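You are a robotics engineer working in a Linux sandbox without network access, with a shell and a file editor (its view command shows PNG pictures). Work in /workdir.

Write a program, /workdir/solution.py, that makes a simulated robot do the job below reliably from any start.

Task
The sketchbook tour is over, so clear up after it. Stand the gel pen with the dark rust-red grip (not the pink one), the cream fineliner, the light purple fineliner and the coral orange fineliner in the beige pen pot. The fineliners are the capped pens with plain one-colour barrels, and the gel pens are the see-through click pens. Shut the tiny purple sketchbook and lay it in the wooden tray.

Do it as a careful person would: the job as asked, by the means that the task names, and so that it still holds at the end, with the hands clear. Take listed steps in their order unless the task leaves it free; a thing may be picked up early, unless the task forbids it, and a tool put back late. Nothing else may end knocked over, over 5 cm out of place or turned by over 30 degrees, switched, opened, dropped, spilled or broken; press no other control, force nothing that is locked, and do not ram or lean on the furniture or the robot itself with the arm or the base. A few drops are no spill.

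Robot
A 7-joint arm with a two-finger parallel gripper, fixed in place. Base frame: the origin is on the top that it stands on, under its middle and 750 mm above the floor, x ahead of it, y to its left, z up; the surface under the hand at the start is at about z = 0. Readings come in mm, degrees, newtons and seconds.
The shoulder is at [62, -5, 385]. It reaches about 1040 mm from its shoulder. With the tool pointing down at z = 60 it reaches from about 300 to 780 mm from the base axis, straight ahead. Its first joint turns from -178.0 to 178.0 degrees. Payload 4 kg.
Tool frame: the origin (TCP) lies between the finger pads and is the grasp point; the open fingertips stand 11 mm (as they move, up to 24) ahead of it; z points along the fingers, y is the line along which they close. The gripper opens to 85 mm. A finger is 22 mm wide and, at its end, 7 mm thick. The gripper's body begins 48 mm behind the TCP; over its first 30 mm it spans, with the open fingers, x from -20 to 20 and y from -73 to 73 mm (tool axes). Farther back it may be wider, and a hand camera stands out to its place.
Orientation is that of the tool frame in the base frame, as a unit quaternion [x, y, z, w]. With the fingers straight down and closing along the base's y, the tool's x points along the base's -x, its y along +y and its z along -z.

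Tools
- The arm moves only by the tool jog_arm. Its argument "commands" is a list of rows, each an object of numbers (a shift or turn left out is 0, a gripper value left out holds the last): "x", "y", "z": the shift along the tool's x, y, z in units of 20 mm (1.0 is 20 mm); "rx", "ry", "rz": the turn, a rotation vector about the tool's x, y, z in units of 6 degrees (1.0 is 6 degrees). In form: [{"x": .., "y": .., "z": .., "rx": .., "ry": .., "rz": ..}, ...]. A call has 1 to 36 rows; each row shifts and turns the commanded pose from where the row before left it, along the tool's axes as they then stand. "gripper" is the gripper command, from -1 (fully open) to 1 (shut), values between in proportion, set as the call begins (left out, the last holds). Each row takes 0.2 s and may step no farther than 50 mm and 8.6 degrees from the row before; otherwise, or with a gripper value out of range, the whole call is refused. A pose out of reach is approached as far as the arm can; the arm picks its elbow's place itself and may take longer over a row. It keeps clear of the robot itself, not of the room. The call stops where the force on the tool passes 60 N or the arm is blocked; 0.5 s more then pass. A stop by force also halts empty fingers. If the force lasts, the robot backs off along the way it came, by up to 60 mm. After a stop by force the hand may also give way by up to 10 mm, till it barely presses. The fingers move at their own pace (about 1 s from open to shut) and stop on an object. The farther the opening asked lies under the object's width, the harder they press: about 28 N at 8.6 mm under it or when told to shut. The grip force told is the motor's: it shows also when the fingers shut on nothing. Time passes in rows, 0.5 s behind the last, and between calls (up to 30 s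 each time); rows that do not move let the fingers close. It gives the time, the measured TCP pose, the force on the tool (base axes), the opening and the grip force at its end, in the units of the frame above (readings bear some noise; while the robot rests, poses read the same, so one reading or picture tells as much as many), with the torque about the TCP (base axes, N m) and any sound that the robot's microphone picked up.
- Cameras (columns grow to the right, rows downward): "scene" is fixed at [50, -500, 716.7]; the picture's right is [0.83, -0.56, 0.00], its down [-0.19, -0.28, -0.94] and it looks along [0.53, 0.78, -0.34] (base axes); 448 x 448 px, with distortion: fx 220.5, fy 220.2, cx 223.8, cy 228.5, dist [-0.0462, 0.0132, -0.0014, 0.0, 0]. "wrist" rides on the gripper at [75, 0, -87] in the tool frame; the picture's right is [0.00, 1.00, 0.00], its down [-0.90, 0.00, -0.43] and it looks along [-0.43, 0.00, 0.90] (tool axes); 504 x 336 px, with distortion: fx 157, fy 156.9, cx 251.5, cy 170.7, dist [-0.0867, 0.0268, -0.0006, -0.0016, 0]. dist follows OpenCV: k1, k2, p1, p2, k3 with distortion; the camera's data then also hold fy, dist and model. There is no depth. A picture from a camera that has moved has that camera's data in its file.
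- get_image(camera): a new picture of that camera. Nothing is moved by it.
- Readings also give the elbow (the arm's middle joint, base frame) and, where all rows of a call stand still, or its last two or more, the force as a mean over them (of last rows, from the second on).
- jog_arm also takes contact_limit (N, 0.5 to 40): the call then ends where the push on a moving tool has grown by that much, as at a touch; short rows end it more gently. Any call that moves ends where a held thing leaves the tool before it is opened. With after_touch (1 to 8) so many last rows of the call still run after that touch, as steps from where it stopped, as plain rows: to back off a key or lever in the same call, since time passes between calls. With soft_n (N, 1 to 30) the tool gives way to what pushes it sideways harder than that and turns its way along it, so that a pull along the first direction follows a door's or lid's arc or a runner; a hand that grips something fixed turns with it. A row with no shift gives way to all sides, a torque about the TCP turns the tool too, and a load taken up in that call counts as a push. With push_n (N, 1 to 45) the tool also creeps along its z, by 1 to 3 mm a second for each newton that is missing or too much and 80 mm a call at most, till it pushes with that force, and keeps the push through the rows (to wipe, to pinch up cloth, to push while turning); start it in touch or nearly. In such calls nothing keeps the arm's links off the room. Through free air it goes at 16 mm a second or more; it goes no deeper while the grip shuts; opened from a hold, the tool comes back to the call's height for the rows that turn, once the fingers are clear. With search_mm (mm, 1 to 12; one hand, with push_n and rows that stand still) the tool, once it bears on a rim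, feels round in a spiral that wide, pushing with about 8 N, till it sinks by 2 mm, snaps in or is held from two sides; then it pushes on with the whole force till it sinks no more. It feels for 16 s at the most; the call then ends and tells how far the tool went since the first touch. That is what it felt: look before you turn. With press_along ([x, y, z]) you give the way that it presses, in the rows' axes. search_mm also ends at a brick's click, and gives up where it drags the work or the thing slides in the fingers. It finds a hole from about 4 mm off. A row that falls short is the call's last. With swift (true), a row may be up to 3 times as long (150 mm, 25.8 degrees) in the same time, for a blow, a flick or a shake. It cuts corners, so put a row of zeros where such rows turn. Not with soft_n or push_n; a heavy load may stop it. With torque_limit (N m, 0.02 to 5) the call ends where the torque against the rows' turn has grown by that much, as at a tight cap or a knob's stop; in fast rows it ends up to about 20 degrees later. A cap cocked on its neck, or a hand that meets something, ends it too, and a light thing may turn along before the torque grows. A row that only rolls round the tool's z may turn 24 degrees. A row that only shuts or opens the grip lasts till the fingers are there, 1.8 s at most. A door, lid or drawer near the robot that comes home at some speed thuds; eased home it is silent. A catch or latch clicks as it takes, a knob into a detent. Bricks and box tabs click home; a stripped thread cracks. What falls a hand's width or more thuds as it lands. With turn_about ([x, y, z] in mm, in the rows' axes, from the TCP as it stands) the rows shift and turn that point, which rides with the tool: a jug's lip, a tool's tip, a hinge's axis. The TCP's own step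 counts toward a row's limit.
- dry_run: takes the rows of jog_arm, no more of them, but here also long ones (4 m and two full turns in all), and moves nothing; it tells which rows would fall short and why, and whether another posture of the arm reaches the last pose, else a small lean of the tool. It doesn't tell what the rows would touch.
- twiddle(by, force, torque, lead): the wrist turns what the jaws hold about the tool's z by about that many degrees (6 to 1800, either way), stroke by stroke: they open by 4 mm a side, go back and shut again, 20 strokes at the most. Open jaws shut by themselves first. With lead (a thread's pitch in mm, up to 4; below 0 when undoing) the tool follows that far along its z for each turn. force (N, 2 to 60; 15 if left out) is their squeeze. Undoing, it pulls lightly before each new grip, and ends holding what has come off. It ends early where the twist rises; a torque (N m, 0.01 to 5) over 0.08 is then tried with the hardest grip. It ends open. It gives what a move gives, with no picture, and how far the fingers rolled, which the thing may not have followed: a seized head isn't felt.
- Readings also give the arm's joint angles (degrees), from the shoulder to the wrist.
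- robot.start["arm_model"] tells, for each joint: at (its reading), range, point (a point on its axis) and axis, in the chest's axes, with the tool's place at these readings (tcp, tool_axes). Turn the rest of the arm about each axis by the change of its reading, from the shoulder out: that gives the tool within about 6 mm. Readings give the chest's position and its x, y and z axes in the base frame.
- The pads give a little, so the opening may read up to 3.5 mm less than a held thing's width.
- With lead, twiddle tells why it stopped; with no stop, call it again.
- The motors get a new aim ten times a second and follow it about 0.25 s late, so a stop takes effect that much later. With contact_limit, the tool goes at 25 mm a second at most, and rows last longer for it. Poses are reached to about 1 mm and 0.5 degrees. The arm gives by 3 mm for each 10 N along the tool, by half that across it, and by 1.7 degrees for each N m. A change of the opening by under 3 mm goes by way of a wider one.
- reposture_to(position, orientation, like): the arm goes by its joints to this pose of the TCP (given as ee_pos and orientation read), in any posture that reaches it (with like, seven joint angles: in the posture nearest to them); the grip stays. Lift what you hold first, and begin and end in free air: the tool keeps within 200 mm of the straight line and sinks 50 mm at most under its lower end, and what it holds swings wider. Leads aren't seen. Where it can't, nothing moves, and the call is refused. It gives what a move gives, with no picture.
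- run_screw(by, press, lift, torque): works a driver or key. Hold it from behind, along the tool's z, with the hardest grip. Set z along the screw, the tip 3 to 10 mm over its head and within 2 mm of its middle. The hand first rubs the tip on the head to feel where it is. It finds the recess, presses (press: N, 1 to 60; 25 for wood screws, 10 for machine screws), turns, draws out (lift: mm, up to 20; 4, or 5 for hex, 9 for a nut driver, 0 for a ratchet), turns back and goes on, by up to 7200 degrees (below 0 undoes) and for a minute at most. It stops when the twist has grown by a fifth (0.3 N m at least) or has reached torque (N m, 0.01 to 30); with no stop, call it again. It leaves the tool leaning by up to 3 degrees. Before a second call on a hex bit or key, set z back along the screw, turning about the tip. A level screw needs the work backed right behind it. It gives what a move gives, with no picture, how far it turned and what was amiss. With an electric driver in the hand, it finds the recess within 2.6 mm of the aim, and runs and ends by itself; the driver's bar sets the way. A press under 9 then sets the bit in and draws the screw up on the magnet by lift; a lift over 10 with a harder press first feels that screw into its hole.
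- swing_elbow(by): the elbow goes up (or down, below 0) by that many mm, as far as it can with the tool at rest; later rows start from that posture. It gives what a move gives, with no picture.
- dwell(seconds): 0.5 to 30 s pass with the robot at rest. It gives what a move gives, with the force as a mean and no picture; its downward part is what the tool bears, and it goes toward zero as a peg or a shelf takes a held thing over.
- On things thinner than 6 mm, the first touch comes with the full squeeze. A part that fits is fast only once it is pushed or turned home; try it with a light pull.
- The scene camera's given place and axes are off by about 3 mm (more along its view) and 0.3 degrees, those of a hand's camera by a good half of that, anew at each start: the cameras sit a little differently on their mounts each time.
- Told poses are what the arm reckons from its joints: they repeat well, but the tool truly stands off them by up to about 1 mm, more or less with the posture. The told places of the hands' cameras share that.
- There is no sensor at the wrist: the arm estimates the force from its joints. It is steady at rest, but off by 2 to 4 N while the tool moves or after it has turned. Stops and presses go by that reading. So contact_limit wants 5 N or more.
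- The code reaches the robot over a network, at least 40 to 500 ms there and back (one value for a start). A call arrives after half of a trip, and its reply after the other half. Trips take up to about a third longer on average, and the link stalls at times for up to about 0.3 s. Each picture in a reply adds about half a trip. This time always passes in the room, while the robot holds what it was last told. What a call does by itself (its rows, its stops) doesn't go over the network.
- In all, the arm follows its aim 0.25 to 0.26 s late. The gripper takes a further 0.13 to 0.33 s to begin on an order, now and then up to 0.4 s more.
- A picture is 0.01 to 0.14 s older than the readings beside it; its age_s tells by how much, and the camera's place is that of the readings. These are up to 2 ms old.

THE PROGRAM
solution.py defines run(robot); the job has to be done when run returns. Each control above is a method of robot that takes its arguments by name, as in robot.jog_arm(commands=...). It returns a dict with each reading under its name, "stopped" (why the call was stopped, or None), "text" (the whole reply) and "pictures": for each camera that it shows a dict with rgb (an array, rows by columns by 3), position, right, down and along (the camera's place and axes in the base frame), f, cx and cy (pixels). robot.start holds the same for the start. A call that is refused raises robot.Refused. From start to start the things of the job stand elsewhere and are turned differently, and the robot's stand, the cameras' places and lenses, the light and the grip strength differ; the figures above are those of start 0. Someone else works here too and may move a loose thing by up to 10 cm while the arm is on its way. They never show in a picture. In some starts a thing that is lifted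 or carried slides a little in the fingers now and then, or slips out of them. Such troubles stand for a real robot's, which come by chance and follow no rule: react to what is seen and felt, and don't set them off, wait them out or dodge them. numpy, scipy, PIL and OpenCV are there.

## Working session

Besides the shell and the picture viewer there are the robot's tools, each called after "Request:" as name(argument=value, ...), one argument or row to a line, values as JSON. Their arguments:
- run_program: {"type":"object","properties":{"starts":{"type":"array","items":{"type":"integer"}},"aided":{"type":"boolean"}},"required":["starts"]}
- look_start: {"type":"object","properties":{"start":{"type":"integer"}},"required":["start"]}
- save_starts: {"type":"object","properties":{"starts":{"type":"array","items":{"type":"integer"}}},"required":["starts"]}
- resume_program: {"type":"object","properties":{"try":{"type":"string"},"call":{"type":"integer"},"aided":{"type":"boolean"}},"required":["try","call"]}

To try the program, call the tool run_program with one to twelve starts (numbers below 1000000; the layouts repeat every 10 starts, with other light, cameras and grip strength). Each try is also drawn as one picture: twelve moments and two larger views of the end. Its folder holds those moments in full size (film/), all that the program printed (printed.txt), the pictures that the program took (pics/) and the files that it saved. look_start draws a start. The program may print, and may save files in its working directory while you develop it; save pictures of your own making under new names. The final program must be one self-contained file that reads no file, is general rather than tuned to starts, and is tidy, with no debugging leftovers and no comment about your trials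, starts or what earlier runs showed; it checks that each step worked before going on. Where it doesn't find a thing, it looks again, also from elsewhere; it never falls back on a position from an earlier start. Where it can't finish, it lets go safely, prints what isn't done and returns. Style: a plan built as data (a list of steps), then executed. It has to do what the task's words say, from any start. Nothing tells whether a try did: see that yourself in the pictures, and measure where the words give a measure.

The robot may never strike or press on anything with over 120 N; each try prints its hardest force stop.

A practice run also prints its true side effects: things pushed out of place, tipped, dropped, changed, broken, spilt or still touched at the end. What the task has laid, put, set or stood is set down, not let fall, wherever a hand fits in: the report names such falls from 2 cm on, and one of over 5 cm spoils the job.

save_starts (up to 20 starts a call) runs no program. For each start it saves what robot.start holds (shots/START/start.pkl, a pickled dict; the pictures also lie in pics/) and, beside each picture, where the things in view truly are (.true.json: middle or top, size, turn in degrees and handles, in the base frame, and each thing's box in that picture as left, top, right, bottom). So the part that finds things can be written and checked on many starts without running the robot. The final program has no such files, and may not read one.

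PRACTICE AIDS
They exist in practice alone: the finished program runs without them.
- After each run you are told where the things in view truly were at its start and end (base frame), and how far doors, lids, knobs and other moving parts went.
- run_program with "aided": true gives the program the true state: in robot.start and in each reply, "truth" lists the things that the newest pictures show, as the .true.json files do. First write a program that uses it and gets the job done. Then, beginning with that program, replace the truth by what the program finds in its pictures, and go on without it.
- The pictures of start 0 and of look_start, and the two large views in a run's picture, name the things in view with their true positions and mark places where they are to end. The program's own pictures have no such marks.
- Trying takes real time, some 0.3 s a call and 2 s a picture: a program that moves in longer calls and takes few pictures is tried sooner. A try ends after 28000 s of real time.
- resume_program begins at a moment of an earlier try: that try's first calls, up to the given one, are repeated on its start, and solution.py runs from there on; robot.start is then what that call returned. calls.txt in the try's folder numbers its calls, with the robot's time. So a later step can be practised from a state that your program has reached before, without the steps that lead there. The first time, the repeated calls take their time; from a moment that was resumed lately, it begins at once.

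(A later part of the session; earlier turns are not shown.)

View /workdir/v/wrist.png

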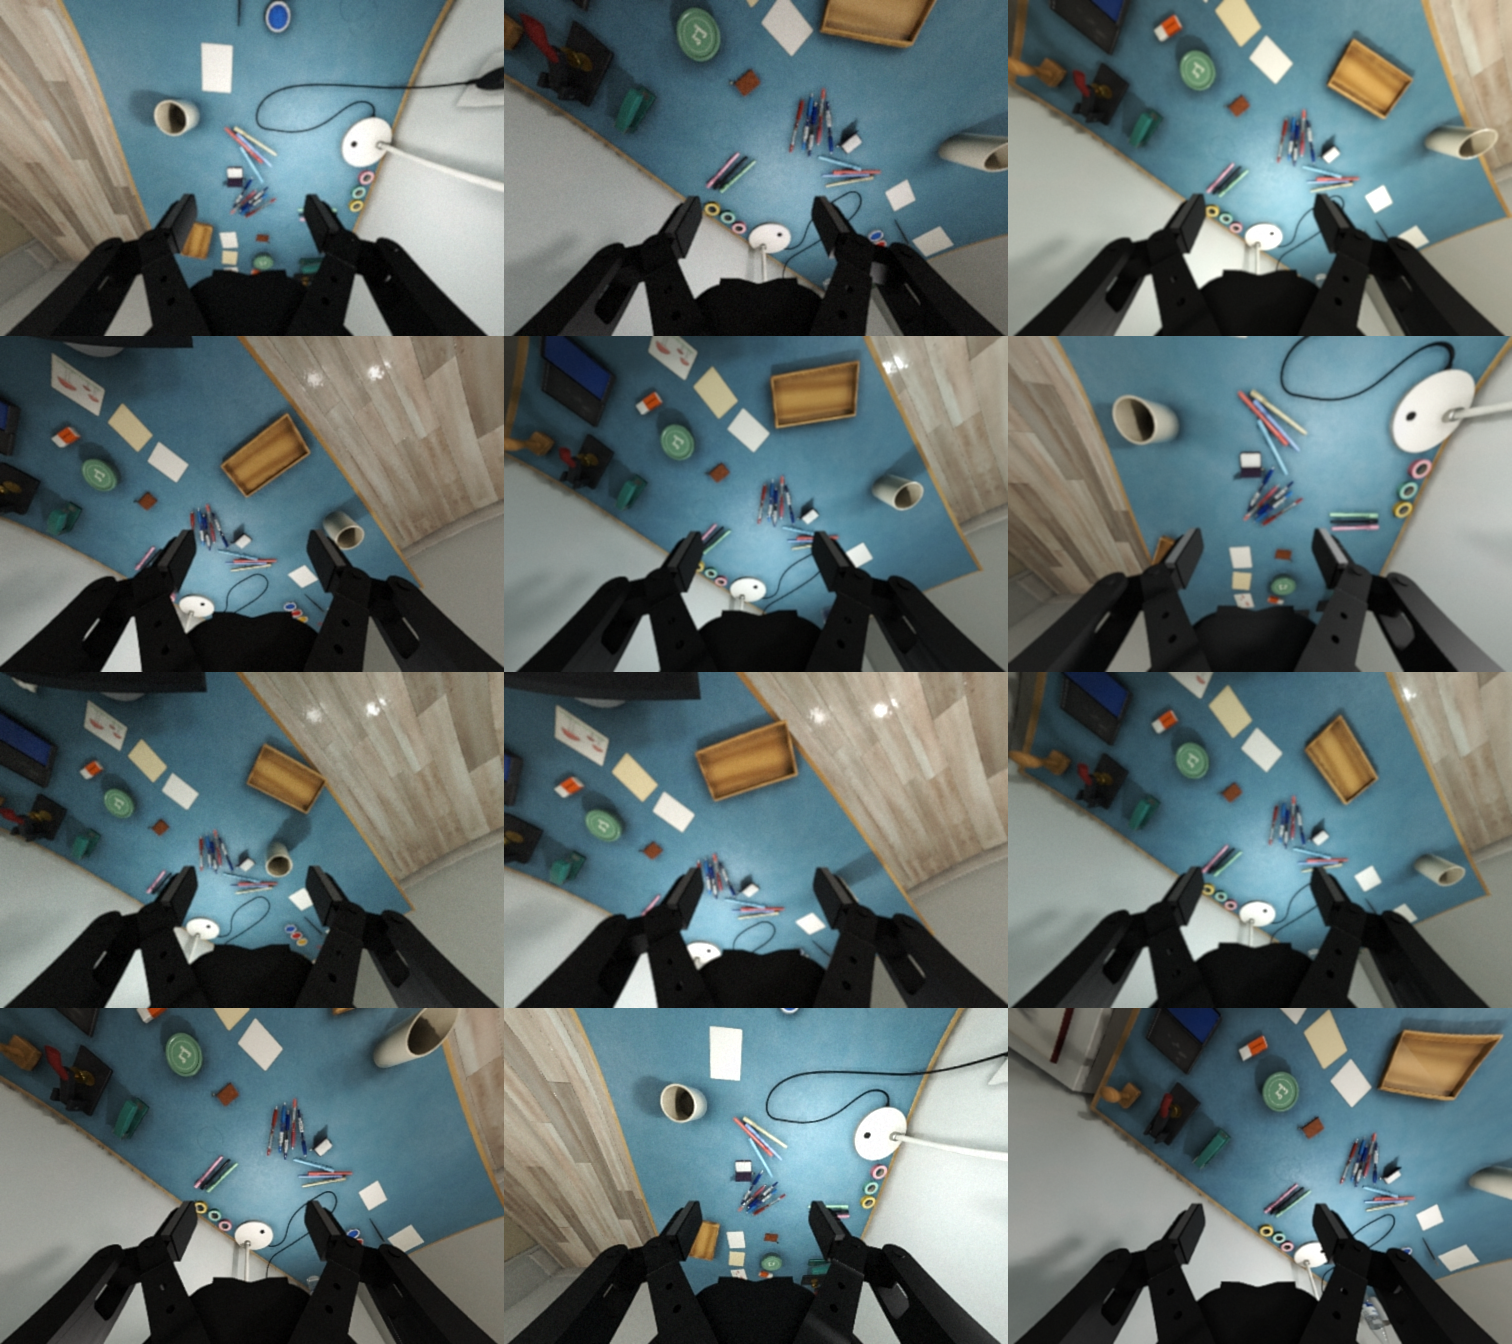

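View /workdir/v/scene.png

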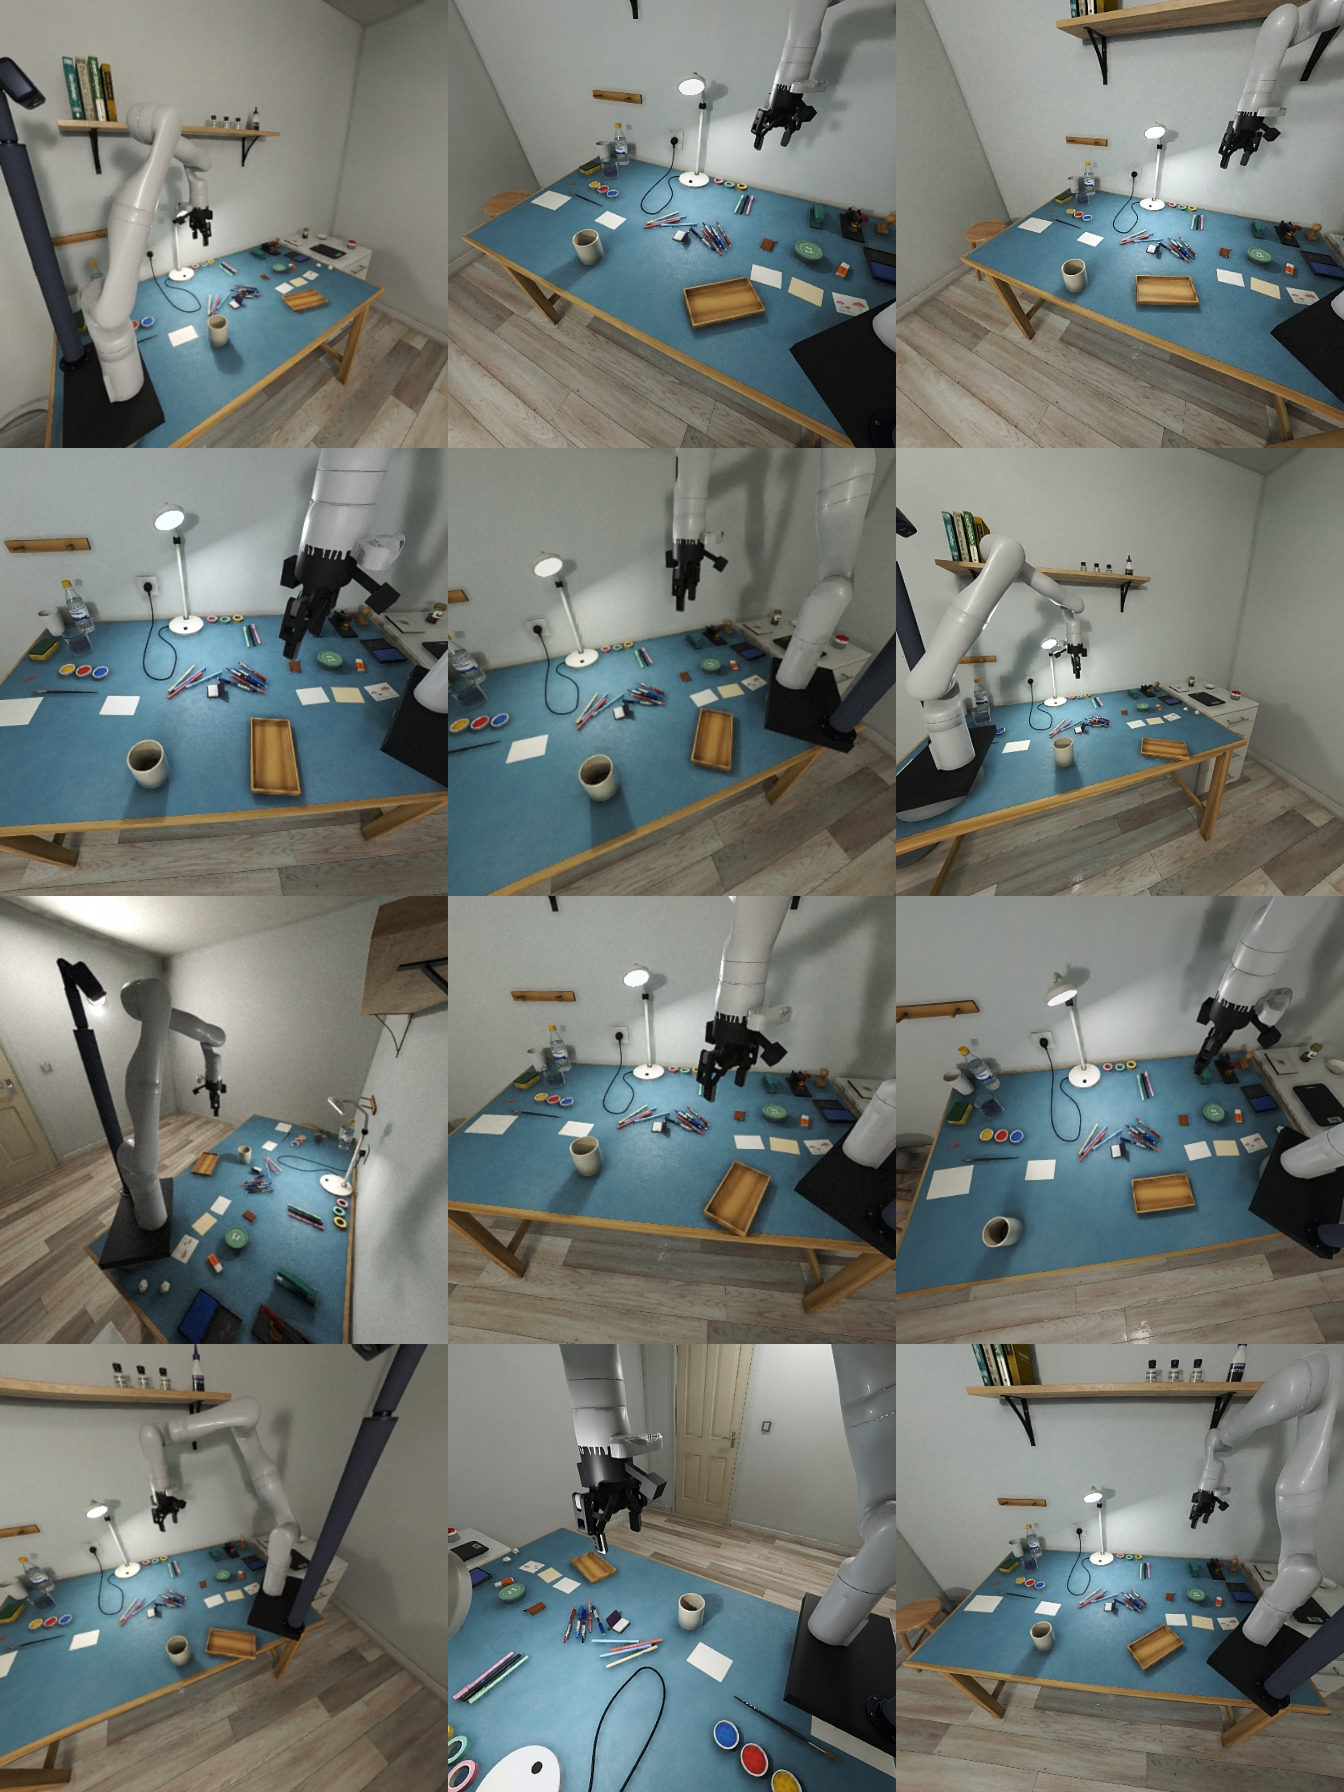

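View /workdir/v/a.png

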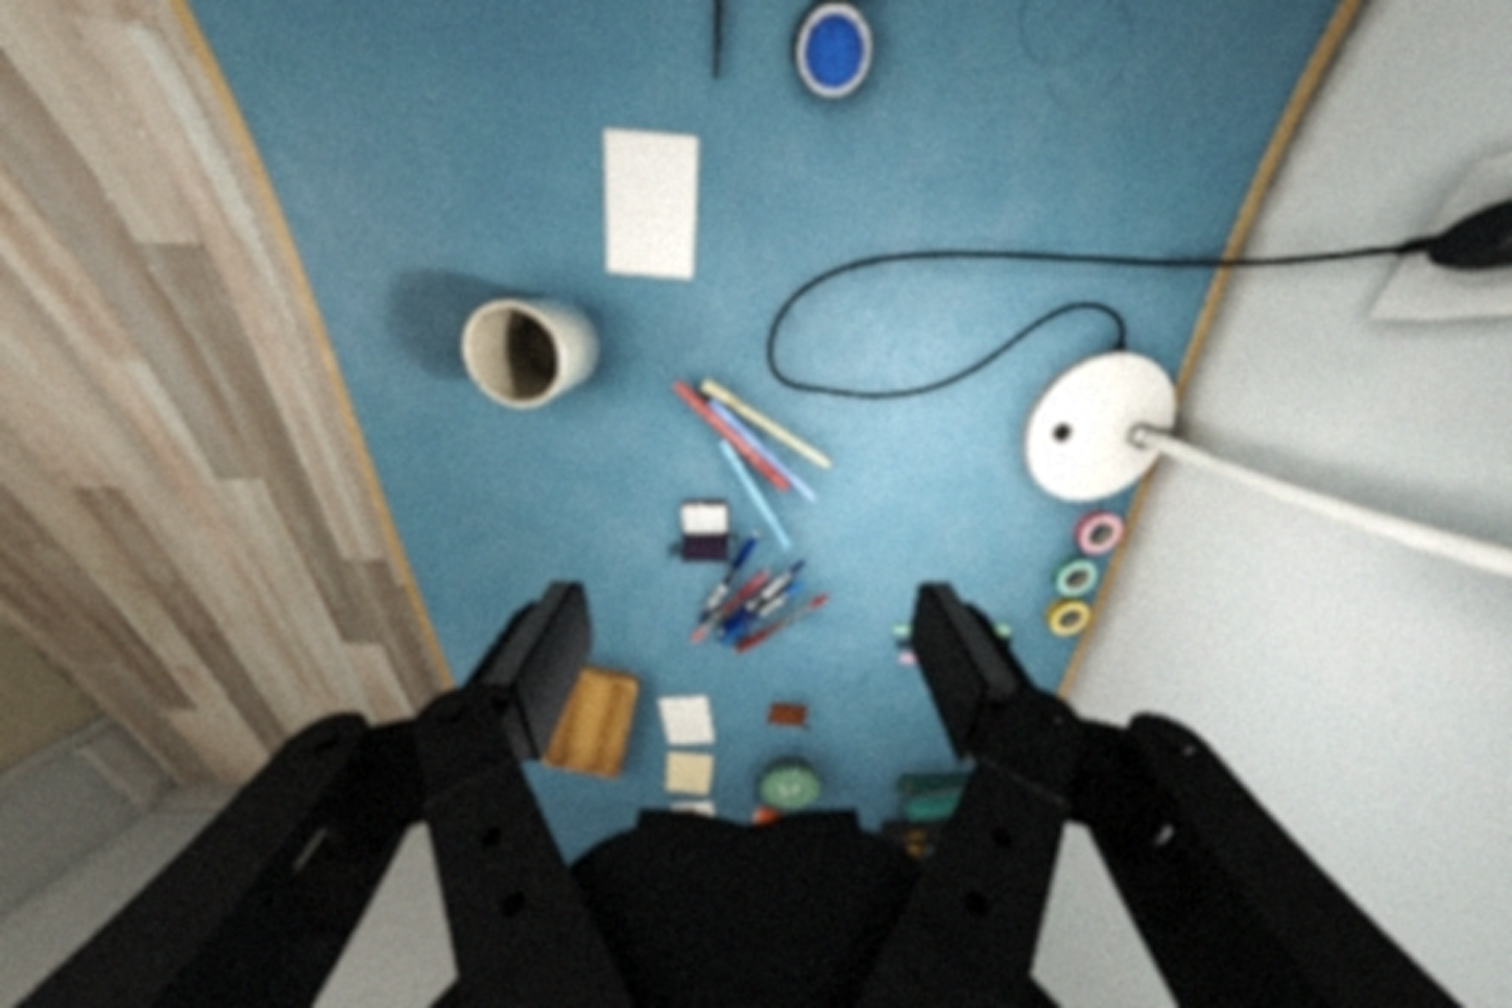

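```bash
cd /workdir; python3 -c "
import pickle,json,numpy as np
for i in range(20):
    d=pickle.load(open(f'shots/{i}/start.pkl','rb'))
    print('==',i,d['ee_pos'],d['orientation'],d['joint angles'],'chest',d['chest position'],'scene',d['pictures']['scene']['position'],d['pictures']['scene']['f'],'wf',d['pictures']['wrist']['f'],d['pictures']['wrist']['position']-d['ee_pos'])
    if i>11: continue
    T={}
    for c in ['wrist','scene']:
        for t in json.load(open(f'shots/{i}/pics/000_{c}.true.json'))['things']:
            t.pop('box',None)
            T[(t['name'],tuple(t['centre']))]=t
    for k in sorted(T):
        t=T[k]
        if t['name'] in('pen cap','lamp cord'): continue
        print('  ',t['name'],t['centre'],t.get('size',''),t.get('yaw',''),t.get('now',''),t.get('handles',''),t.get('pivot',''))
"
```

```text
== 0 [441.9, 255.7, 362.7] [0.0, 1.0, 0.0, 0.0] [16.7, 24.9, -25.5, 85.5, 11.0, 72.0, 136.5] chest [0.2, 0.2, 384.8] scene [  50.  -500.   716.7] 220.5 wf 157.0 [-75.1   0.7  87.9]
   fineliner pen [487.0, 272.0, 5.0] [9.0, 9.0, 142.0] -33.0   
   fineliner pen [497.0, 234.0, 5.0] [9.0, 9.0, 145.0] 135.0   
   fineliner pen [515.0, 268.0, 5.0] [9.0, 9.0, 142.0] -44.0   
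   fineliner pen [562.0, 259.0, 5.0] [9.0, 9.0, 136.0] -60.0   
   fourteenth tiny sketchbook leaf [586.0, 205.0, 9.0]   -0.0 [[573.0, 204.0, 9.0]] [602.0, 205.0, 5.0]
   gel pen [730.0, 280.0, 6.0] [14.0, 11.0, 132.0] 38.0   
   lamp arm [481.0, 518.0, 428.0]   -0.0 [[478.0, 468.0, 453.0]] [485.0, 635.0, 335.0]
   pen pot [409.0, 75.0, 44.0] [78.0, 78.0, 88.0] 96.0   
   tiny sketchbook [586.0, 205.0, 3.0] [38.0, 53.0, 6.0] 1.0   
   tiny sketchbook cover [613.0, 205.0, 18.0]   115.0 [[620.0, 205.0, 34.0]] [602.0, 205.0, 5.0]
   watercolour card [300.0, 170.0, 0.0] [105.0, 74.0, 0.0] -5.0   
   wooden display tray [897.0, 31.0, 9.0] [200.0, 110.0, 18.0] -15.0   
== 1 [542.7, 29.8, 323.6] [0.0, 1.0, 0.0, 0.0] [-28.3, 38.8, -55.8, 84.5, 32.6, 74.0, 149.4] chest [-0.1, 0.1, 384.9] scene [ 50.  500.  556.8] 216.9 wf 157.0 [-75.5   0.6  88.1]
   fineliner pen [659.0, -65.0, 5.0] [9.0, 9.0, 141.0] 47.0   
   fineliner pen [663.0, 332.0, 5.0] [9.0, 9.0, 145.0] 0.0   
   fineliner pen [669.0, -43.0, 5.0] [9.0, 9.0, 141.0] 46.0   
   fineliner pen [674.0, 295.0, 5.0] [9.0, 9.0, 142.0] -179.0   
   fineliner pen [679.0, -22.0, 5.0] [9.0, 9.0, 141.0] 44.0   
   fineliner pen [696.0, 312.0, 5.0] [9.0, 9.0, 142.0] -168.0   
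   gel pen [521.0, 194.0, 7.0] [13.0, 14.0, 132.0] 93.0   
   gel pen [531.0, 134.0, 6.0] [14.0, 11.0, 132.0] -97.0   
   lamp arm [875.0, 142.0, 428.0]   -0.0 [[841.0, 180.0, 453.0]] [955.0, 57.0, 335.0]
   light gel pen [521.0, 158.0, 6.0] [14.0, 11.0, 132.0] -92.0   
   navy gel pen [543.0, 173.0, 6.0] [14.0, 11.0, 132.0] -89.0   
   pen pot [584.0, 598.0, 44.0] [78.0, 78.0, 88.0] -86.0   
   tin lid [354.0, -85.0, 26.0] [86.0, 86.0, 10.0] -125.0   
   tiny notebook cover [438.0, 10.0, 7.0]   -0.0 [[451.0, 20.0, 7.0]] [424.0, 0.0, 4.0]
   tiny sketchbook cover [560.0, 270.0, 18.0]   115.0 [[555.0, 265.0, 34.0]] [568.0, 278.0, 5.0]
   wooden display tray [295.0, 268.0, 9.0] [200.0, 110.0, 18.0] -97.0   
== 2 [490.3, 66.1, 374.4] [-0.001, 1.0, 0.0, 0.002] [-25.0, 26.9, -51.2, 88.3, 21.5, 74.9, 151.4] chest [-0.0, -0.1, 384.7] scene [ 50.  650.  556.7] 189.3 wf 157.0 [-75.6   0.2  87.9]
   cobalt gel pen [546.0, 222.0, 7.0] [13.0, 13.0, 132.0] 106.0   
   drawing card [329.0, 96.0, 0.0] [90.0, 64.0, 0.0] -131.0   
   fineliner pen [663.0, 332.0, 5.0] [9.0, 9.0, 145.0] 0.0   
   fineliner pen [674.0, 295.0, 5.0] [9.0, 9.0, 142.0] -179.0   
   fineliner pen [696.0, 312.0, 5.0] [9.0, 9.0, 142.0] -168.0   
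   gel pen [521.0, 194.0, 7.0] [13.0, 14.0, 132.0] 93.0   
   gel pen [531.0, 134.0, 6.0] [14.0, 11.0, 132.0] -97.0   
   lamp arm [875.0, 142.0, 428.0]   -0.0 [[841.0, 180.0, 453.0]] [955.0, 57.0, 335.0]
   light gel pen [521.0, 158.0, 6.0] [14.0, 11.0, 132.0] -92.0   
   navy gel pen [543.0, 173.0, 6.0] [14.0, 11.0, 132.0] -89.0   
   pen pot [520.0, 629.0, 44.0] [78.0, 78.0, 88.0] 127.0   
   round tin [354.0, -85.0, 14.0] [78.0, 78.0, 27.0] -125.0   
   tin lid [354.0, -85.0, 26.0] [86.0, 86.0, 10.0] -125.0   
   tiny notebook cover [438.0, 10.0, 7.0]   -0.0 [[451.0, 20.0, 7.0]] [424.0, 0.0, 4.0]
   tiny sketchbook cover [560.0, 270.0, 18.0]   115.0 [[555.0, 265.0, 34.0]] [568.0, 278.0, 5.0]
   wooden display tray [373.0, 355.0, 9.0] [200.0, 110.0, 18.0] 66.0   
== 3 [331.3, 316.5, 330.2] [0.001, 1.0, 0.0, 0.0] [43.4, 19.3, -7.8, 97.9, 2.8, 63.0, 127.9] chest [0.1, 0.1, 384.9] scene [220.  650.  556.7] 233.8 wf 157.0 [-74.7   0.1  88. ]
   cobalt gel pen [546.0, 222.0, 7.0] [13.0, 13.0, 132.0] 106.0   
   drawing card [329.0, 96.0, 0.0] [90.0, 64.0, 0.0] -131.0   
   fineliner pen [635.0, 268.0, 5.0] [9.0, 9.0, 136.0] 165.0   
   fineliner pen [663.0, 332.0, 5.0] [9.0, 9.0, 145.0] 0.0   
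   fineliner pen [674.0, 295.0, 5.0] [9.0, 9.0, 142.0] -179.0   
   fineliner pen [696.0, 312.0, 5.0] [9.0, 9.0, 142.0] -168.0   
   fourteenth tiny sketchbook leaf [578.0, 289.0, 9.0]   -0.0 [[588.0, 299.0, 9.0]] [568.0, 278.0, 5.0]
   gel pen [521.0, 194.0, 7.0] [13.0, 14.0, 132.0] 93.0   
   gel pen [531.0, 134.0, 6.0] [14.0, 11.0, 132.0] -97.0   
   light gel pen [521.0, 158.0, 6.0] [14.0, 11.0, 132.0] -92.0   
   navy gel pen [543.0, 173.0, 6.0] [14.0, 11.0, 132.0] -89.0   
   pen pot [507.0, 578.0, 44.0] [78.0, 78.0, 88.0] -158.0   
   tiny sketchbook [579.0, 290.0, 3.0] [38.0, 53.0, 6.0] -134.0   
   tiny sketchbook cover [560.0, 270.0, 18.0]   115.0 [[555.0, 265.0, 34.0]] [568.0, 278.0, 5.0]
   wooden display tray [318.0, 349.0, 9.0] [200.0, 110.0, 18.0] -53.0   
== 4 [409.8, 114.3, 358.3] [0.0, 1.0, 0.001, 0.001] [-21.0, 17.3, -49.9, 102.0, 14.3, 67.2, 146.8] chest [-0.1, -0.1, 384.8] scene [220.  650.  556.7] 205.1 wf 157.0 [-74.8   0.4  87.9]
   cobalt gel pen [546.0, 222.0, 7.0] [13.0, 13.0, 132.0] 106.0   
   drawing card [244.0, 18.0, 0.0] [90.0, 64.0, 0.0] -142.0   
   drawing card [329.0, 96.0, 0.0] [90.0, 64.0, 0.0] -131.0   
   fineliner pen [663.0, 332.0, 5.0] [9.0, 9.0, 145.0] 0.0   
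   fineliner pen [674.0, 295.0, 5.0] [9.0, 9.0, 142.0] -179.0   
   fineliner pen [696.0, 312.0, 5.0] [9.0, 9.0, 142.0] -168.0   
   gel pen [521.0, 194.0, 7.0] [13.0, 14.0, 132.0] 93.0   
   gel pen [531.0, 134.0, 6.0] [14.0, 11.0, 132.0] -97.0   
   light gel pen [521.0, 158.0, 6.0] [14.0, 11.0, 132.0] -92.0   
   navy gel pen [543.0, 173.0, 6.0] [14.0, 11.0, 132.0] -89.0   
   pen pot [475.0, 511.0, 44.0] [78.0, 78.0, 88.0] 99.0   
   tin lid [354.0, -85.0, 26.0] [86.0, 86.0, 10.0] -125.0   
   tiny notebook cover [438.0, 10.0, 7.0]   -0.0 [[451.0, 20.0, 7.0]] [424.0, 0.0, 4.0]
   tiny sketchbook [579.0, 290.0, 3.0] [38.0, 53.0, 6.0] -134.0   
   tiny sketchbook cover [560.0, 270.0, 18.0]   115.0 [[555.0, 265.0, 34.0]] [568.0, 278.0, 5.0]
   wooden display tray [251.0, 254.0, 9.0] [200.0, 110.0, 18.0] 99.0   
== 5 [499.1, 224.0, 304.4] [0.0, 1.0, -0.001, 0.0] [7.1, 34.0, -32.7, 84.9, 19.3, 66.8, 137.0] chest [0.1, 0.2, 384.7] scene [ 400.  -650.   556.7] 184.9 wf 157.0 [-74.9   0.5  87.7]
   cobalt gel pen [557.0, 229.0, 7.0] [13.0, 13.0, 132.0] -119.0   
   fineliner pen [387.0, 272.0, 5.0] [9.0, 9.0, 142.0] -33.0   
   fineliner pen [397.0, 234.0, 5.0] [9.0, 9.0, 145.0] 135.0   
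   fineliner pen [415.0, 268.0, 5.0] [9.0, 9.0, 142.0] -44.0   
   fineliner pen [462.0, 259.0, 5.0] [9.0, 9.0, 136.0] -60.0   
   fourteenth tiny sketchbook leaf [486.0, 205.0, 9.0]   -0.0 [[473.0, 204.0, 9.0]] [502.0, 205.0, 5.0]
   gel pen [595.0, 232.0, 7.0] [13.0, 14.0, 132.0] -132.0   
   gel pen [630.0, 280.0, 6.0] [14.0, 11.0, 132.0] 38.0   
   light gel pen [619.0, 257.0, 6.0] [14.0, 11.0, 132.0] 43.0   
   navy gel pen [594.0, 261.0, 6.0] [14.0, 11.0, 132.0] 46.0   
   pen pot [402.0, 5.0, 44.0] [78.0, 78.0, 88.0] 176.0   
   tiny sketchbook [486.0, 205.0, 3.0] [38.0, 53.0, 6.0] 1.0   
   tiny sketchbook cover [513.0, 205.0, 18.0]   115.0 [[520.0, 205.0, 34.0]] [502.0, 205.0, 5.0]
   wooden display tray [823.0, -76.0, 9.0] [200.0, 110.0, 18.0] -29.0   
== 6 [342.8, 306.0, 386.9] [-0.002, 1.0, -0.001, 0.001] [44.6, 16.2, -3.4, 91.0, 1.1, 72.9, 132.0] chest [0.2, -0.2, 384.9] scene [ 220.  -500.   716.7] 188.6 wf 157.0 [-74.9   0.6  87.8]
   cobalt gel pen [546.0, 222.0, 7.0] [13.0, 13.0, 132.0] 106.0   
   drawing card [329.0, 95.0, 0.0] [90.0, 64.0, 0.0] -131.0   
   fineliner pen [663.0, 332.0, 5.0] [9.0, 9.0, 145.0] 0.0   
   fineliner pen [674.0, 295.0, 5.0] [9.0, 9.0, 142.0] -179.0   
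   fineliner pen [696.0, 312.0, 5.0] [9.0, 9.0, 142.0] -168.0   
   fourteenth tiny sketchbook leaf [578.0, 289.0, 9.0]   -0.0 [[588.0, 299.0, 9.0]] [568.0, 278.0, 5.0]
   gel pen [521.0, 193.0, 7.0] [13.0, 14.0, 132.0] 93.0   
   gel pen [531.0, 134.0, 6.0] [14.0, 11.0, 132.0] -97.0   
   light gel pen [521.0, 158.0, 6.0] [14.0, 11.0, 132.0] -92.0   
   pen pot [530.0, 387.0, 44.0] [78.0, 78.0, 88.0] 51.0   
   tiny sketchbook cover [560.0, 270.0, 18.0]   115.0 [[555.0, 265.0, 34.0]] [568.0, 278.0, 5.0]
   wooden display tray [299.0, 405.0, 9.0] [200.0, 110.0, 18.0] -115.0   
== 7 [302.1, 306.8, 303.7] [0.001, 1.0, 0.001, -0.001] [46.4, 18.0, -6.4, 105.4, 2.2, 56.7, 126.1] chest [-0.2, 0.0, 384.7] scene [ 50.  650.  556.8] 239.1 wf 157.0 [-75.5  -0.2  87.9]
   cobalt gel pen [546.0, 222.0, 7.0] [13.0, 13.0, 132.0] 106.0   
   drawing card [244.0, 18.0, 0.0] [90.0, 64.0, 0.0] -142.0   
   drawing card [329.0, 96.0, 0.0] [90.0, 64.0, 0.0] -131.0   
   fineliner pen [635.0, 268.0, 5.0] [9.0, 9.0, 136.0] 165.0   
   fineliner pen [663.0, 332.0, 5.0] [9.0, 9.0, 145.0] 0.0   
   fineliner pen [674.0, 295.0, 5.0] [9.0, 9.0, 142.0] -179.0   
   fineliner pen [696.0, 312.0, 5.0] [9.0, 9.0, 142.0] -168.0   
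   fourteenth tiny sketchbook leaf [578.0, 289.0, 9.0]   -0.0 [[588.0, 299.0, 9.0]] [568.0, 278.0, 5.0]
   gel pen [521.0, 194.0, 7.0] [13.0, 14.0, 132.0] 93.0   
   gel pen [531.0, 134.0, 6.0] [14.0, 11.0, 132.0] -97.0   
   light gel pen [521.0, 158.0, 6.0] [14.0, 11.0, 132.0] -92.0   
   navy gel pen [543.0, 173.0, 6.0] [14.0, 11.0, 132.0] -89.0   
   pen pot [563.0, 550.0, 44.0] [78.0, 78.0, 88.0] -150.0   
   tiny notebook cover [438.0, 10.0, 7.0]   -0.0 [[451.0, 20.0, 7.0]] [424.0, 0.0, 4.0]
   tiny sketchbook cover [560.0, 270.0, 18.0]   115.0 [[555.0, 265.0, 34.0]] [568.0, 278.0, 5.0]
   wooden display tray [216.0, 287.0, 9.0] [200.0, 110.0, 18.0] -73.0   
== 8 [451.3, 87.8, 382.4] [0.0, 1.0, 0.0, 0.0] [-30.7, 25.9, -63.6, 93.1, 23.8, 76.0, 143.5] chest [-0.1, 0.1, 384.9] scene [400.  500.  716.7] 196.0 wf 157.0 [-74.5  -0.6  88.2]
   cobalt gel pen [546.0, 222.0, 7.0] [13.0, 13.0, 132.0] 106.0   
   drawing card [329.0, 96.0, 0.0] [90.0, 64.0, 0.0] -131.0   
   fineliner pen [663.0, 332.0, 5.0] [9.0, 9.0, 145.0] 0.0   
   fineliner pen [674.0, 295.0, 5.0] [9.0, 9.0, 142.0] -179.0   
   fineliner pen [696.0, 312.0, 5.0] [9.0, 9.0, 142.0] -168.0   
   gel pen [521.0, 194.0, 7.0] [13.0, 14.0, 132.0] 93.0   
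   gel pen [531.0, 134.0, 6.0] [14.0, 11.0, 132.0] -97.0   
   lamp arm [875.0, 142.0, 428.0]   -0.0 [[841.0, 180.0, 453.0]] [955.0, 57.0, 335.0]
   light gel pen [521.0, 158.0, 6.0] [14.0, 11.0, 132.0] -92.0   
   navy gel pen [543.0, 173.0, 6.0] [14.0, 11.0, 132.0] -89.0   
   pen pot [679.0, 716.0, 44.0] [78.0, 78.0, 88.0] -161.0   
   round tin [354.0, -85.0, 14.0] [78.0, 78.0, 27.0] -125.0   
   tin lid [354.0, -85.0, 26.0] [86.0, 86.0, 10.0] -125.0   
   tiny notebook cover [438.0, 10.0, 7.0]   -0.0 [[451.0, 20.0, 7.0]] [424.0, 0.0, 4.0]
   tiny sketchbook cover [560.0, 270.0, 18.0]   115.0 [[555.0, 265.0, 34.0]] [568.0, 278.0, 5.0]
   wooden display tray [357.0, 315.0, 9.0] [200.0, 110.0, 18.0] -136.0   
== 9 [538.5, 72.8, 377.2] [0.0, 1.0, 0.0, 0.0] [-22.0, 35.1, -54.7, 77.9, 28.3, 81.2, 148.2] chest [0.1, 0.2, 384.8] scene [ 50.  650.  716.7] 180.1 wf 157.0 [-75.6  -0.5  88.1]
   cobalt gel pen [546.0, 222.0, 7.0] [13.0, 13.0, 132.0] 106.0   
   fineliner pen [659.0, -65.0, 5.0] [9.0, 9.0, 141.0] 47.0   
   fineliner pen [663.0, 332.0, 5.0] [9.0, 9.0, 145.0] 0.0   
   fineliner pen [669.0, -43.0, 5.0] [9.0, 9.0, 141.0] 46.0   
   fineliner pen [674.0, 295.0, 5.0] [9.0, 9.0, 142.0] -179.0   
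   fineliner pen [679.0, -22.0, 5.0] [9.0, 9.0, 141.0] 44.0   
   fineliner pen [696.0, 312.0, 5.0] [9.0, 9.0, 142.0] -168.0   
   gel pen [521.0, 194.0, 7.0] [13.0, 14.0, 132.0] 93.0   
   gel pen [531.0, 134.0, 6.0] [14.0, 11.0, 132.0] -97.0   
   lamp arm [875.0, 142.0, 428.0]   -0.0 [[841.0, 180.0, 453.0]] [955.0, 57.0, 335.0]
   light gel pen [521.0, 158.0, 6.0] [14.0, 11.0, 132.0] -92.0   
   navy gel pen [543.0, 173.0, 6.0] [14.0, 11.0, 132.0] -89.0   
   pen pot [330.0, 414.0, 44.0] [78.0, 78.0, 88.0] -157.0   
   tiny notebook cover [438.0, 10.0, 7.0]   -0.0 [[451.0, 20.0, 7.0]] [424.0, 0.0, 4.0]
   tiny sketchbook cover [560.0, 270.0, 18.0]   115.0 [[555.0, 265.0, 34.0]] [568.0, 278.0, 5.0]
   wooden display tray [160.0, 288.0, 9.0] [200.0, 110.0, 18.0] -165.0   
== 10 [488.9, 241.1, 363.6] [0.0, 1.0, 0.0, 0.0] [10.6, 30.2, -30.9, 78.4, 15.5, 75.6, 138.1] chest [0.2, -0.1, 385.0] scene [220.  500.  556.8] 219.8 wf 157.0 [-74.6  -0.1  88.2]
   cobalt gel pen [657.0, 229.0, 7.0] [13.0, 13.0, 132.0] -119.0   
   fineliner pen [487.0, 272.0, 5.0] [9.0, 9.0, 142.0] -33.0   
   fineliner pen [497.0, 234.0, 5.0] [9.0, 9.0, 145.0] 135.0   
   fineliner pen [515.0, 268.0, 5.0] [9.0, 9.0, 142.0] -44.0   
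   fineliner pen [562.0, 259.0, 5.0] [9.0, 9.0, 136.0] -60.0   
   fourteenth tiny sketchbook leaf [586.0, 205.0, 9.0]   -0.0 [[573.0, 204.0, 9.0]] [602.0, 205.0, 5.0]
   gel pen [730.0, 280.0, 6.0] [14.0, 11.0, 132.0] 38.0   
   lamp arm [481.0, 518.0, 428.0]   -0.0 [[478.0, 468.0, 453.0]] [485.0, 635.0, 335.0]
   pen pot [409.0, 75.0, 44.0] [78.0, 78.0, 88.0] 96.0   
   tiny sketchbook [586.0, 205.0, 3.0] [38.0, 53.0, 6.0] 1.0   
   tiny sketchbook cover [613.0, 205.0, 18.0]   115.0 [[620.0, 205.0, 34.0]] [602.0, 205.0, 5.0]
   wooden display tray [897.0, 31.0, 9.0] [200.0, 110.0, 18.0] -15.0   
== 11 [458.5, -134.2, 350.7] [0.0, 1.0, 0.0, 0.001] [19.5, 23.9, 54.8, 96.5, -20.6, 70.4, -139.9] chest [0.2, -0.2, 384.8] scene [ 50.  650.  716.8] 199.8 wf 157.0 [-75.8  -0.2  87.8]
   embosser lever [402.0, -360.0, 54.0]   -14.0 [[371.0, -329.0, 93.0]] [445.0, -403.0, 36.0]
   eraser [262.0, -148.0, 6.0] [62.0, 22.0, 12.0] -65.0   
   fineliner pen [659.0, -65.0, 5.0] [9.0, 9.0, 141.0] 47.0   
   fineliner pen [663.0, 332.0, 5.0] [9.0, 9.0, 145.0] 0.0   
   fineliner pen [669.0, -44.0, 5.0] [9.0, 9.0, 141.0] 46.0   
   fineliner pen [674.0, 295.0, 5.0] [9.0, 9.0, 142.0] -179.0   
   fineliner pen [696.0, 312.0, 5.0] [9.0, 9.0, 142.0] -168.0   
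   gel pen [531.0, 134.0, 6.0] [14.0, 11.0, 132.0] -97.0   
   pen pot [584.0, 598.0, 44.0] [78.0, 78.0, 88.0] -86.0   
   round tin [354.0, -85.0, 14.0] [78.0, 78.0, 27.0] -125.0   
   stapler [495.0, -269.0, 17.0] [38.0, 124.0, 34.0] -135.0   
   stapler lever [492.0, -266.0, 35.0]   -9.0 [[467.0, -240.0, 54.0]] [530.0, -304.0, 27.0]
   tin lid [354.0, -85.0, 26.0] [86.0, 86.0, 10.0] -125.0   
   tiny notebook cover [438.0, 10.0, 7.0]   -0.0 [[451.0, 20.0, 7.0]] [424.0, 0.0, 4.0]
   tiny sketchbook cover [560.0, 270.0, 18.0]   115.0 [[555.0, 265.0, 34.0]] [568.0, 278.0, 5.0]
   wooden display tray [295.0, 268.0, 9.0] [200.0, 110.0, 18.0] -97.0   
== 12 [447.8, 250.3, 401.9] [0.0, 1.0, 0.0, 0.0] [19.2, 23.0, -20.4, 79.9, 8.0, 78.6, 140.3] chest [0.0, -0.0, 384.7] scene [220.  650.  556.8] 198.7 wf 157.0 [-75.3  -0.4  88. ]
== 13 [459.2, -31.1, 393.8] [0.0, 1.0, 0.001, 0.0] [123.7, -49.5, 77.3, 94.6, 48.3, 96.5, 134.4] chest [0.1, 0.1, 384.8] scene [ 50.  500.  556.8] 180.7 wf 157.0 [-75.2   0.6  88.3]
== 14 [219.6, 404.2, 407.4] [0.001, 1.0, 0.0, -0.001] [65.4, 17.8, -3.8, 84.8, 1.1, 77.4, 110.5] chest [-0.2, 0.3, 385.0] scene [400.  650.  716.8] 200.7 wf 157.0 [-74.5  -0.4  88. ]
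== 15 [534.9, -97.4, 370.7] [0.001, 1.0, 0.0, 0.0] [17.7, 30.5, 48.9, 81.2, -23.0, 78.6, -148.4] chest [0.1, -0.1, 384.7] scene [  50.  -500.   716.7] 205.5 wf 157.0 [-75.6  -0.1  88.1]
== 16 [502.0, 0.4, 301.9] [0.0, 1.0, -0.001, 0.0] [-41.3, 44.5, -73.2, 94.8, 44.1, 74.9, 140.0] chest [-0.1, -0.1, 384.8] scene [ 50.  500.  716.7] 196.9 wf 157.0 [-75.1   0.6  87.8]
== 17 [449.1, -65.4, 381.5] [-0.001, 1.0, 0.0, 0.001] [45.6, 37.6, 94.0, 97.5, -37.7, 86.5, -127.8] chest [0.1, -0.1, 384.8] scene [220.  650.  556.8] 198.1 wf 157.0 [-75.4  -0.4  88.1]
== 18 [513.0, 180.9, 360.2] [0.001, 1.0, 0.0, 0.0] [-1.7, 31.7, -39.3, 79.6, 20.1, 75.8, 141.6] chest [0.1, -0.0, 384.9] scene [ 50.  500.  556.8] 238.1 wf 157.0 [-74.6   0.8  88.2]
== 19 [520.8, 130.7, 361.1] [0.001, 1.0, 0.001, 0.001] [-13.7, 33.6, -50.3, 81.2, 25.9, 77.0, 142.4] chest [-0.1, 0.1, 384.8] scene [400.  500.  716.7] 208.5 wf 157.0 [-75.6   0.1  88.1]
```

```bash
cd /workdir; mkdir -p dev; cat > dev/base0.py <<'EOF'
import numpy as np, pickle, time, os
from scipy.spatial.transform import Rotation as Rot
def frame(az, pitch=0.0):
    a=np.radians(az); x=np.array([np.cos(a),np.sin(a),0]); z=np.array([0,0,-1.0])
    R=np.column_stack([x,np.cross(z,x),z])
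    return R@Rot.from_euler('y',pitch,degrees=True).as_matrix()
class Arm:
    def __init__(s,robot):
        s.r=robot; s.last=robot.start; s.shots=[]
    @property
    def p(s): return np.array(s.last['ee_pos'],float)
    @property
    def R(s): return Rot.from_quat(s.last['orientation']).as_matrix()
    def rows(s,p0,R0,p,R,step=45,turn=8):
        rv=Rot.from_matrix(R0.T@R).as_rotvec(degrees=True)
        n=int(max(1,np.ceil(np.linalg.norm(p-p0)/step),np.ceil(np.linalg.norm(rv)/turn)))
        out=[]
        for i in range(n):
            Ri=R0@Rot.from_rotvec(rv*i/n,degrees=True).as_matrix()
            d=Ri.T@(p-p0)/n/20; w=rv/n/6
            out.append(dict(zip(['x','y','z','rx','ry','rz'],map(float,[*d,*w]))))
        return out
    def go(s,p,R=None,grip=None,step=45,turn=8,v=True,**kw):
        p=np.array(p,float); R=s.R if R is None else R
        rows=s.rows(s.p,s.R,p,R,step,turn)
        if grip is not None: kw['gripper']=float(np.clip(1-2*grip/85,-1,1))
        for i in range(0,len(rows),36):
            s.last=s.r.jog_arm(commands=rows[i:i+36],**kw)
            if s.last['stopped']: break
        if v: s.show('go',p,R)
    def show(s,tag,p=None,R=None):
        l=s.last
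        print(tag,'t',l['time_s'],l['ee_pos'],'err',None if p is None else np.round(s.p-p,1),None if R is None else round(np.degrees(Rot.from_matrix(s.R.T@R).magnitude()),2),'F',l['wrist_force'],'w',l['gripper_width'],l['gripper_force'],'q',l['joint angles'],l['stopped'],l.get('sound',''))
    def grip(s,w):
        s.last=s.r.jog_arm(commands=[{}],gripper=float(np.clip(1-2*w/85,-1,1))); s.show('grip %s'%w)
    def shot(s,cam='wrist'):
        r=s.r.get_image(camera=cam)
        s.shots.append({'pic':r['pictures'][cam],'truth':r.get('truth'),'p':s.p,'R':s.R,'w':s.last['gripper_width'],'cam':cam})
        pickle.dump(s.shots,open('shots.pkl','wb'))
        return r
EOF
cat dev/base0.py > solution.py; cat >> solution.py <<'EOF'
def run(robot):
    a=Arm(robot)
    print(os.getcwd(), os.path.exists('/workdir/dev'))
    try:
        r=robot.jog_arm(commands=[{'z':0.5}],gripper=-1)
    except Exception as e:
        print('ERR',e); r=robot.jog_arm(commands=[{'z':0.5,'gripper':-1}])
    a.last=r
    print(r['text'], r.keys(), r['pictures'].keys())
    r=robot.dry_run(commands=[{'x':-10},{'x':-10},{'x':-10}]); print(r)
    r=robot.dry_run(commands=[{'x':-1},{'x':-1}]); print(r)
    a.go([530,260,120],frame(180)); r=a.shot(); print(r['text'],r.keys())
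    a.go([530,260,60],frame(180)); a.shot()
    a.go([610,205,70],frame(180)); a.shot()
    a.go([550,205,50],frame(180)); a.shot()
    a.go([600,190,70],frame(270)); a.shot()
    a.go([700,260,100],frame(220)); a.shot()
    a.go([720,280,50],frame(220)); a.shot()
    a.go([600,205,120],frame(180));
    a.go([450,75,170],frame(180)); a.shot()
    for w in [60,40,25,18,14,10,0]:
        a.grip(w); 
        if w in (40,18,10,0): a.shot()
    a.grip(85)
    a.go([800,30,150],frame(180,-25)); a.shot(); a.shot('scene')
EOF
```

```text
(no output)
```

Request:
run_program(
  starts=[10],
  aided=true,
)

```text
start 10: the program ran to its end; ended at 32 s after 35 calls; force stops 0; side effects: none; picture: runs/002_start10/film.png
truly, at the start (base frame, mm): gel pen middle [730.0, 280.0, 6.0], turned 38.0 degrees; pen pot middle [409.0, 75.0, 44.0], turned 96.0 degrees; fineliner pen middle [487.0, 272.0, 5.0], turned -33.0 degrees; fineliner pen middle [515.0, 268.0, 5.0], turned -44.0 degrees; fineliner pen middle [497.0, 234.0, 5.0], turned 135.0 degrees; tiny sketchbook cover middle [613.0, 205.0, 18.0], turned to 115.0 degrees (shut 0.0, open 180.0); tiny sketchbook middle [586.0, 205.0, 3.0], turned 1.0 degrees; wooden display tray middle [897.0, 31.0, 9.0], turned -15.0 degrees; lamp arm middle [481.0, 518.0, 428.0], turned to -0.0 degrees (shut 0.0, open 50.0); pen cap middle [516.0, 233.0, 6.0], turned -60.0 degrees; pen cap middle [475.0, 228.0, 6.0], turned -44.0 degrees; pen cap middle [456.0, 225.0, 6.0], turned -33.0 degrees; pen cap middle [537.0, 276.0, 6.0], turned 135.0 degrees; fineliner pen middle [562.0, 259.0, 5.0], turned -60.0 degrees; fourteenth tiny sketchbook leaf middle [586.0, 205.0, 9.0], turned to -0.0 degrees (shut 0.0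, open 180.0); cobalt gel pen middle [657.0, 229.0, 7.0], turned -119.0 degrees
truly, at the end (base frame, mm): gel pen middle [730.0, 280.0, 6.0], turned 38.0 degrees; pen pot middle [409.0, 75.0, 44.0], turned 96.0 degrees; fineliner pen middle [487.0, 272.0, 5.0], turned -33.0 degrees; fineliner pen middle [515.0, 268.0, 5.0], turned -44.0 degrees; fineliner pen middle [497.0, 234.0, 5.0], turned 135.0 degrees; tiny sketchbook cover middle [613.0, 205.0, 18.0], turned to 115.0 degrees (shut 0.0, open 180.0); tiny sketchbook middle [586.0, 205.0, 3.0], turned 1.0 degrees; wooden display tray middle [897.0, 31.0, 9.0], turned -15.0 degrees; coral pen button middle [746.0, 187.0, 5.0], slid to -0.0 (shut 0.0, open 6.0); drawing card middle [900.0, 165.0, 0.0], turned 4.0 degrees; cobalt pen button middle [717.0, 196.0, 5.0], slid to -0.0 (shut 0.0, open 6.0); gel pen middle [695.0, 232.0, 7.0], turned -132.0 degrees; cobalt gel pen middle [657.0, 229.0, 7.0], turned -119.0 degrees; light gel pen middle [719.0, 257.0, 6.0], turned 43.0 degrees; drawing card middle [1015.0, 160.0, 0.0], turned -7.0 degrees; navy gel pen middle [694.0, 261.0, 6.0], turned 46.0 degrees
truly, parts that move: tiny sketchbook cover turns from 0 (shut) to 180 (open) degrees: 115 at the start, 115 to 115 on the way, 115 at the end; lamp arm turns from 0 (shut) to 50 (open) degrees: -0 at the start, -0 to -0 on the way, -0 at the end; fourteenth tiny sketchbook leaf turns from 0 (shut) to 180 (open) degrees: -0 at the start, -0 to -0 on the way, -0 at the end; tiny sketchbook charm turns from -70 (shut) to 70 (open) degrees: 0 at the start, 0 to 0 on the way, 0 at the end; navy pen button slides from 0 (shut) to 6 (open) mm: -0 at the start, -0 to -0 on the way, -0 at the end; cobalt pen button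 slides from 0 (shut) to 6 (open) mm: -0 at the start, -0 to -0 on the way, -0 at the end; coral pen button slides from 0 (shut) to 6 (open) mm: -0 at the start, -0 to -0 on the way, -0 at the end; sky pen button slides from 0 (shut) to 6 (open) mm: -0 at the start, -0 to -0 on the way, -0 at the end
0.2] 0.11 F [-0.7, -0.2, 1.0] w 85.1 0.1 q [15.2, 52.8, -24.1, 85.8, 26.4, 47.1, 131.0] None 
taken dict_keys(['stopped', 'text', 'taken', 'truth', 'pictures'])
go t 4.2 [529.6, 258.7, 59.3] err [-0.4 -1.3 -0.7] 0.11 F [0.7, -0.2, 0.5] w 85.1 0.0 q [17.0, 58.3, -20.5, 86.7, 27.5, 40.1, 130.2] None 
go t 6.2 [609.9, 206.2, 71.7] err [-0.1  1.2  1.7] 0.0 F [0.1, 0.0, -0.4] w 85.1 0.0 q [8.8, 62.0, -23.3, 74.3, 27.4, 49.1, 141.1] None 
go t 8.2 [550.7, 204.5, 49.5] err [ 0.7 -0.5 -0.5] 0.23 F [0.1, 3.0, 0.2] w 85.1 0.0 q [10.4, 59.0, -21.0, 88.1, 29.8, 38.3, 134.3] None 
go t 11.4 [586.0, 193.9, 63.5] err [-14.    3.9  -6.5] 26.24 F [-1.0, 3.1, 1.6] w 85.1 0.0 q [-11.9, 91.6, -87.9, 79.9, 91.2, 87.7, 175.7] None 
go t 12.9 [699.7, 259.9, 100.2] err [-0.3 -0.1  0.2] 0.26 F [-2.1, 1.1, 0.8] w 85.1 0.0 q [6.7, 88.6, -88.8, 38.6, 88.3, 90.5, 174.5] None 
go t 13.9 [704.5, 264.9, 87.9] err [-15.5 -15.1  37.9] 0.43 F [-1.1, 1.0, 0.8] w 85.1 0.1 q [7.8, 90.6, -92.0, 36.6, 92.3, 90.6, 175.5] None 
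go t 15.8 [599.6, 203.8, 119.5] err [-0.4 -1.2 -0.5] 0.34 F [0.2, 1.3, 0.5] w 85.1 0.0 q [-9.7, 81.4, -81.7, 75.3, 79.2, 84.2, 115.5] None 
go t 17.4 [450.3, 75.4, 170.8] err [0.3 0.4 0.8] 0.28 F [-0.2, 0.8, -0.3] w 85.1 0.1 q [-33.6, 72.8, -89.0, 112.9, 74.6, 82.4, 101.8] None 
grip 60 t 18.8 [450.5, 75.8, 170.6] err None None F [-0.9, 0.5, 0.4] w 60.5 0.1 q [-33.1, 72.6, -88.7, 112.7, 74.6, 82.6, 101.5] None 
grip 40 t 20.0 [450.5, 75.8, 170.5] err None None F [-0.9, 0.6, 0.3] w 40.3 0.0 q [-33.1, 72.6, -88.7, 112.8, 74.7, 82.6, 101.5] None 
grip 25 t 21.6 [450.5, 75.8, 170.5] err None None F [-0.3, 0.6, 0.0] w 25.2 0.1 q [-33.1, 72.6, -88.7, 112.8, 74.7, 82.6, 101.5] None 
grip 18 t 22.6 [450.5, 75.8, 170.5] err None None F [-0.4, 0.5, 0.0] w 18.4 0.0 q [-33.1, 72.6, -88.7, 112.8, 74.7, 82.6, 101.5] None 
grip 14 t 24.2 [450.5, 75.8, 170.5] err None None F [0.0, 0.5, 0.0] w 14.4 0.0 q [-33.1, 72.6, -88.7, 112.8, 74.7, 82.6, 101.5] None 
grip 10 t 25.8 [450.5, 75.8, 170.4] err None None F [0.0, 0.5, -0.2] w 10.4 0.0 q [-33.1, 72.6, -88.7, 112.8, 74.7, 82.6, 101.5] None 
grip 0 t 27.1 [450.5, 75.8, 170.4] err None None F [0.1, 0.0, -0.1] w 0.0 24.3 q [-33.1, 72.6, -88.7, 112.8, 74.7, 82.6, 101.5] None 
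grip 85 t 29.4 [450.5, 75.8, 170.3] err None None F [0.3, 0.6, -0.1] w 85.1 0.1 q [-33.1, 72.7, -88.7, 112.8, 74.7, 82.6, 101.5] None 
go t 31.7 [799.9, 31.4, 150.0] err [-0.1  1.4  0. ] 0.4 F [-0.7, 0.6, 0.8] w 85.1 0.1 q [-24.0, 82.6, -82.7, 66.4, 97.6, 68.0, 134.5] None
```

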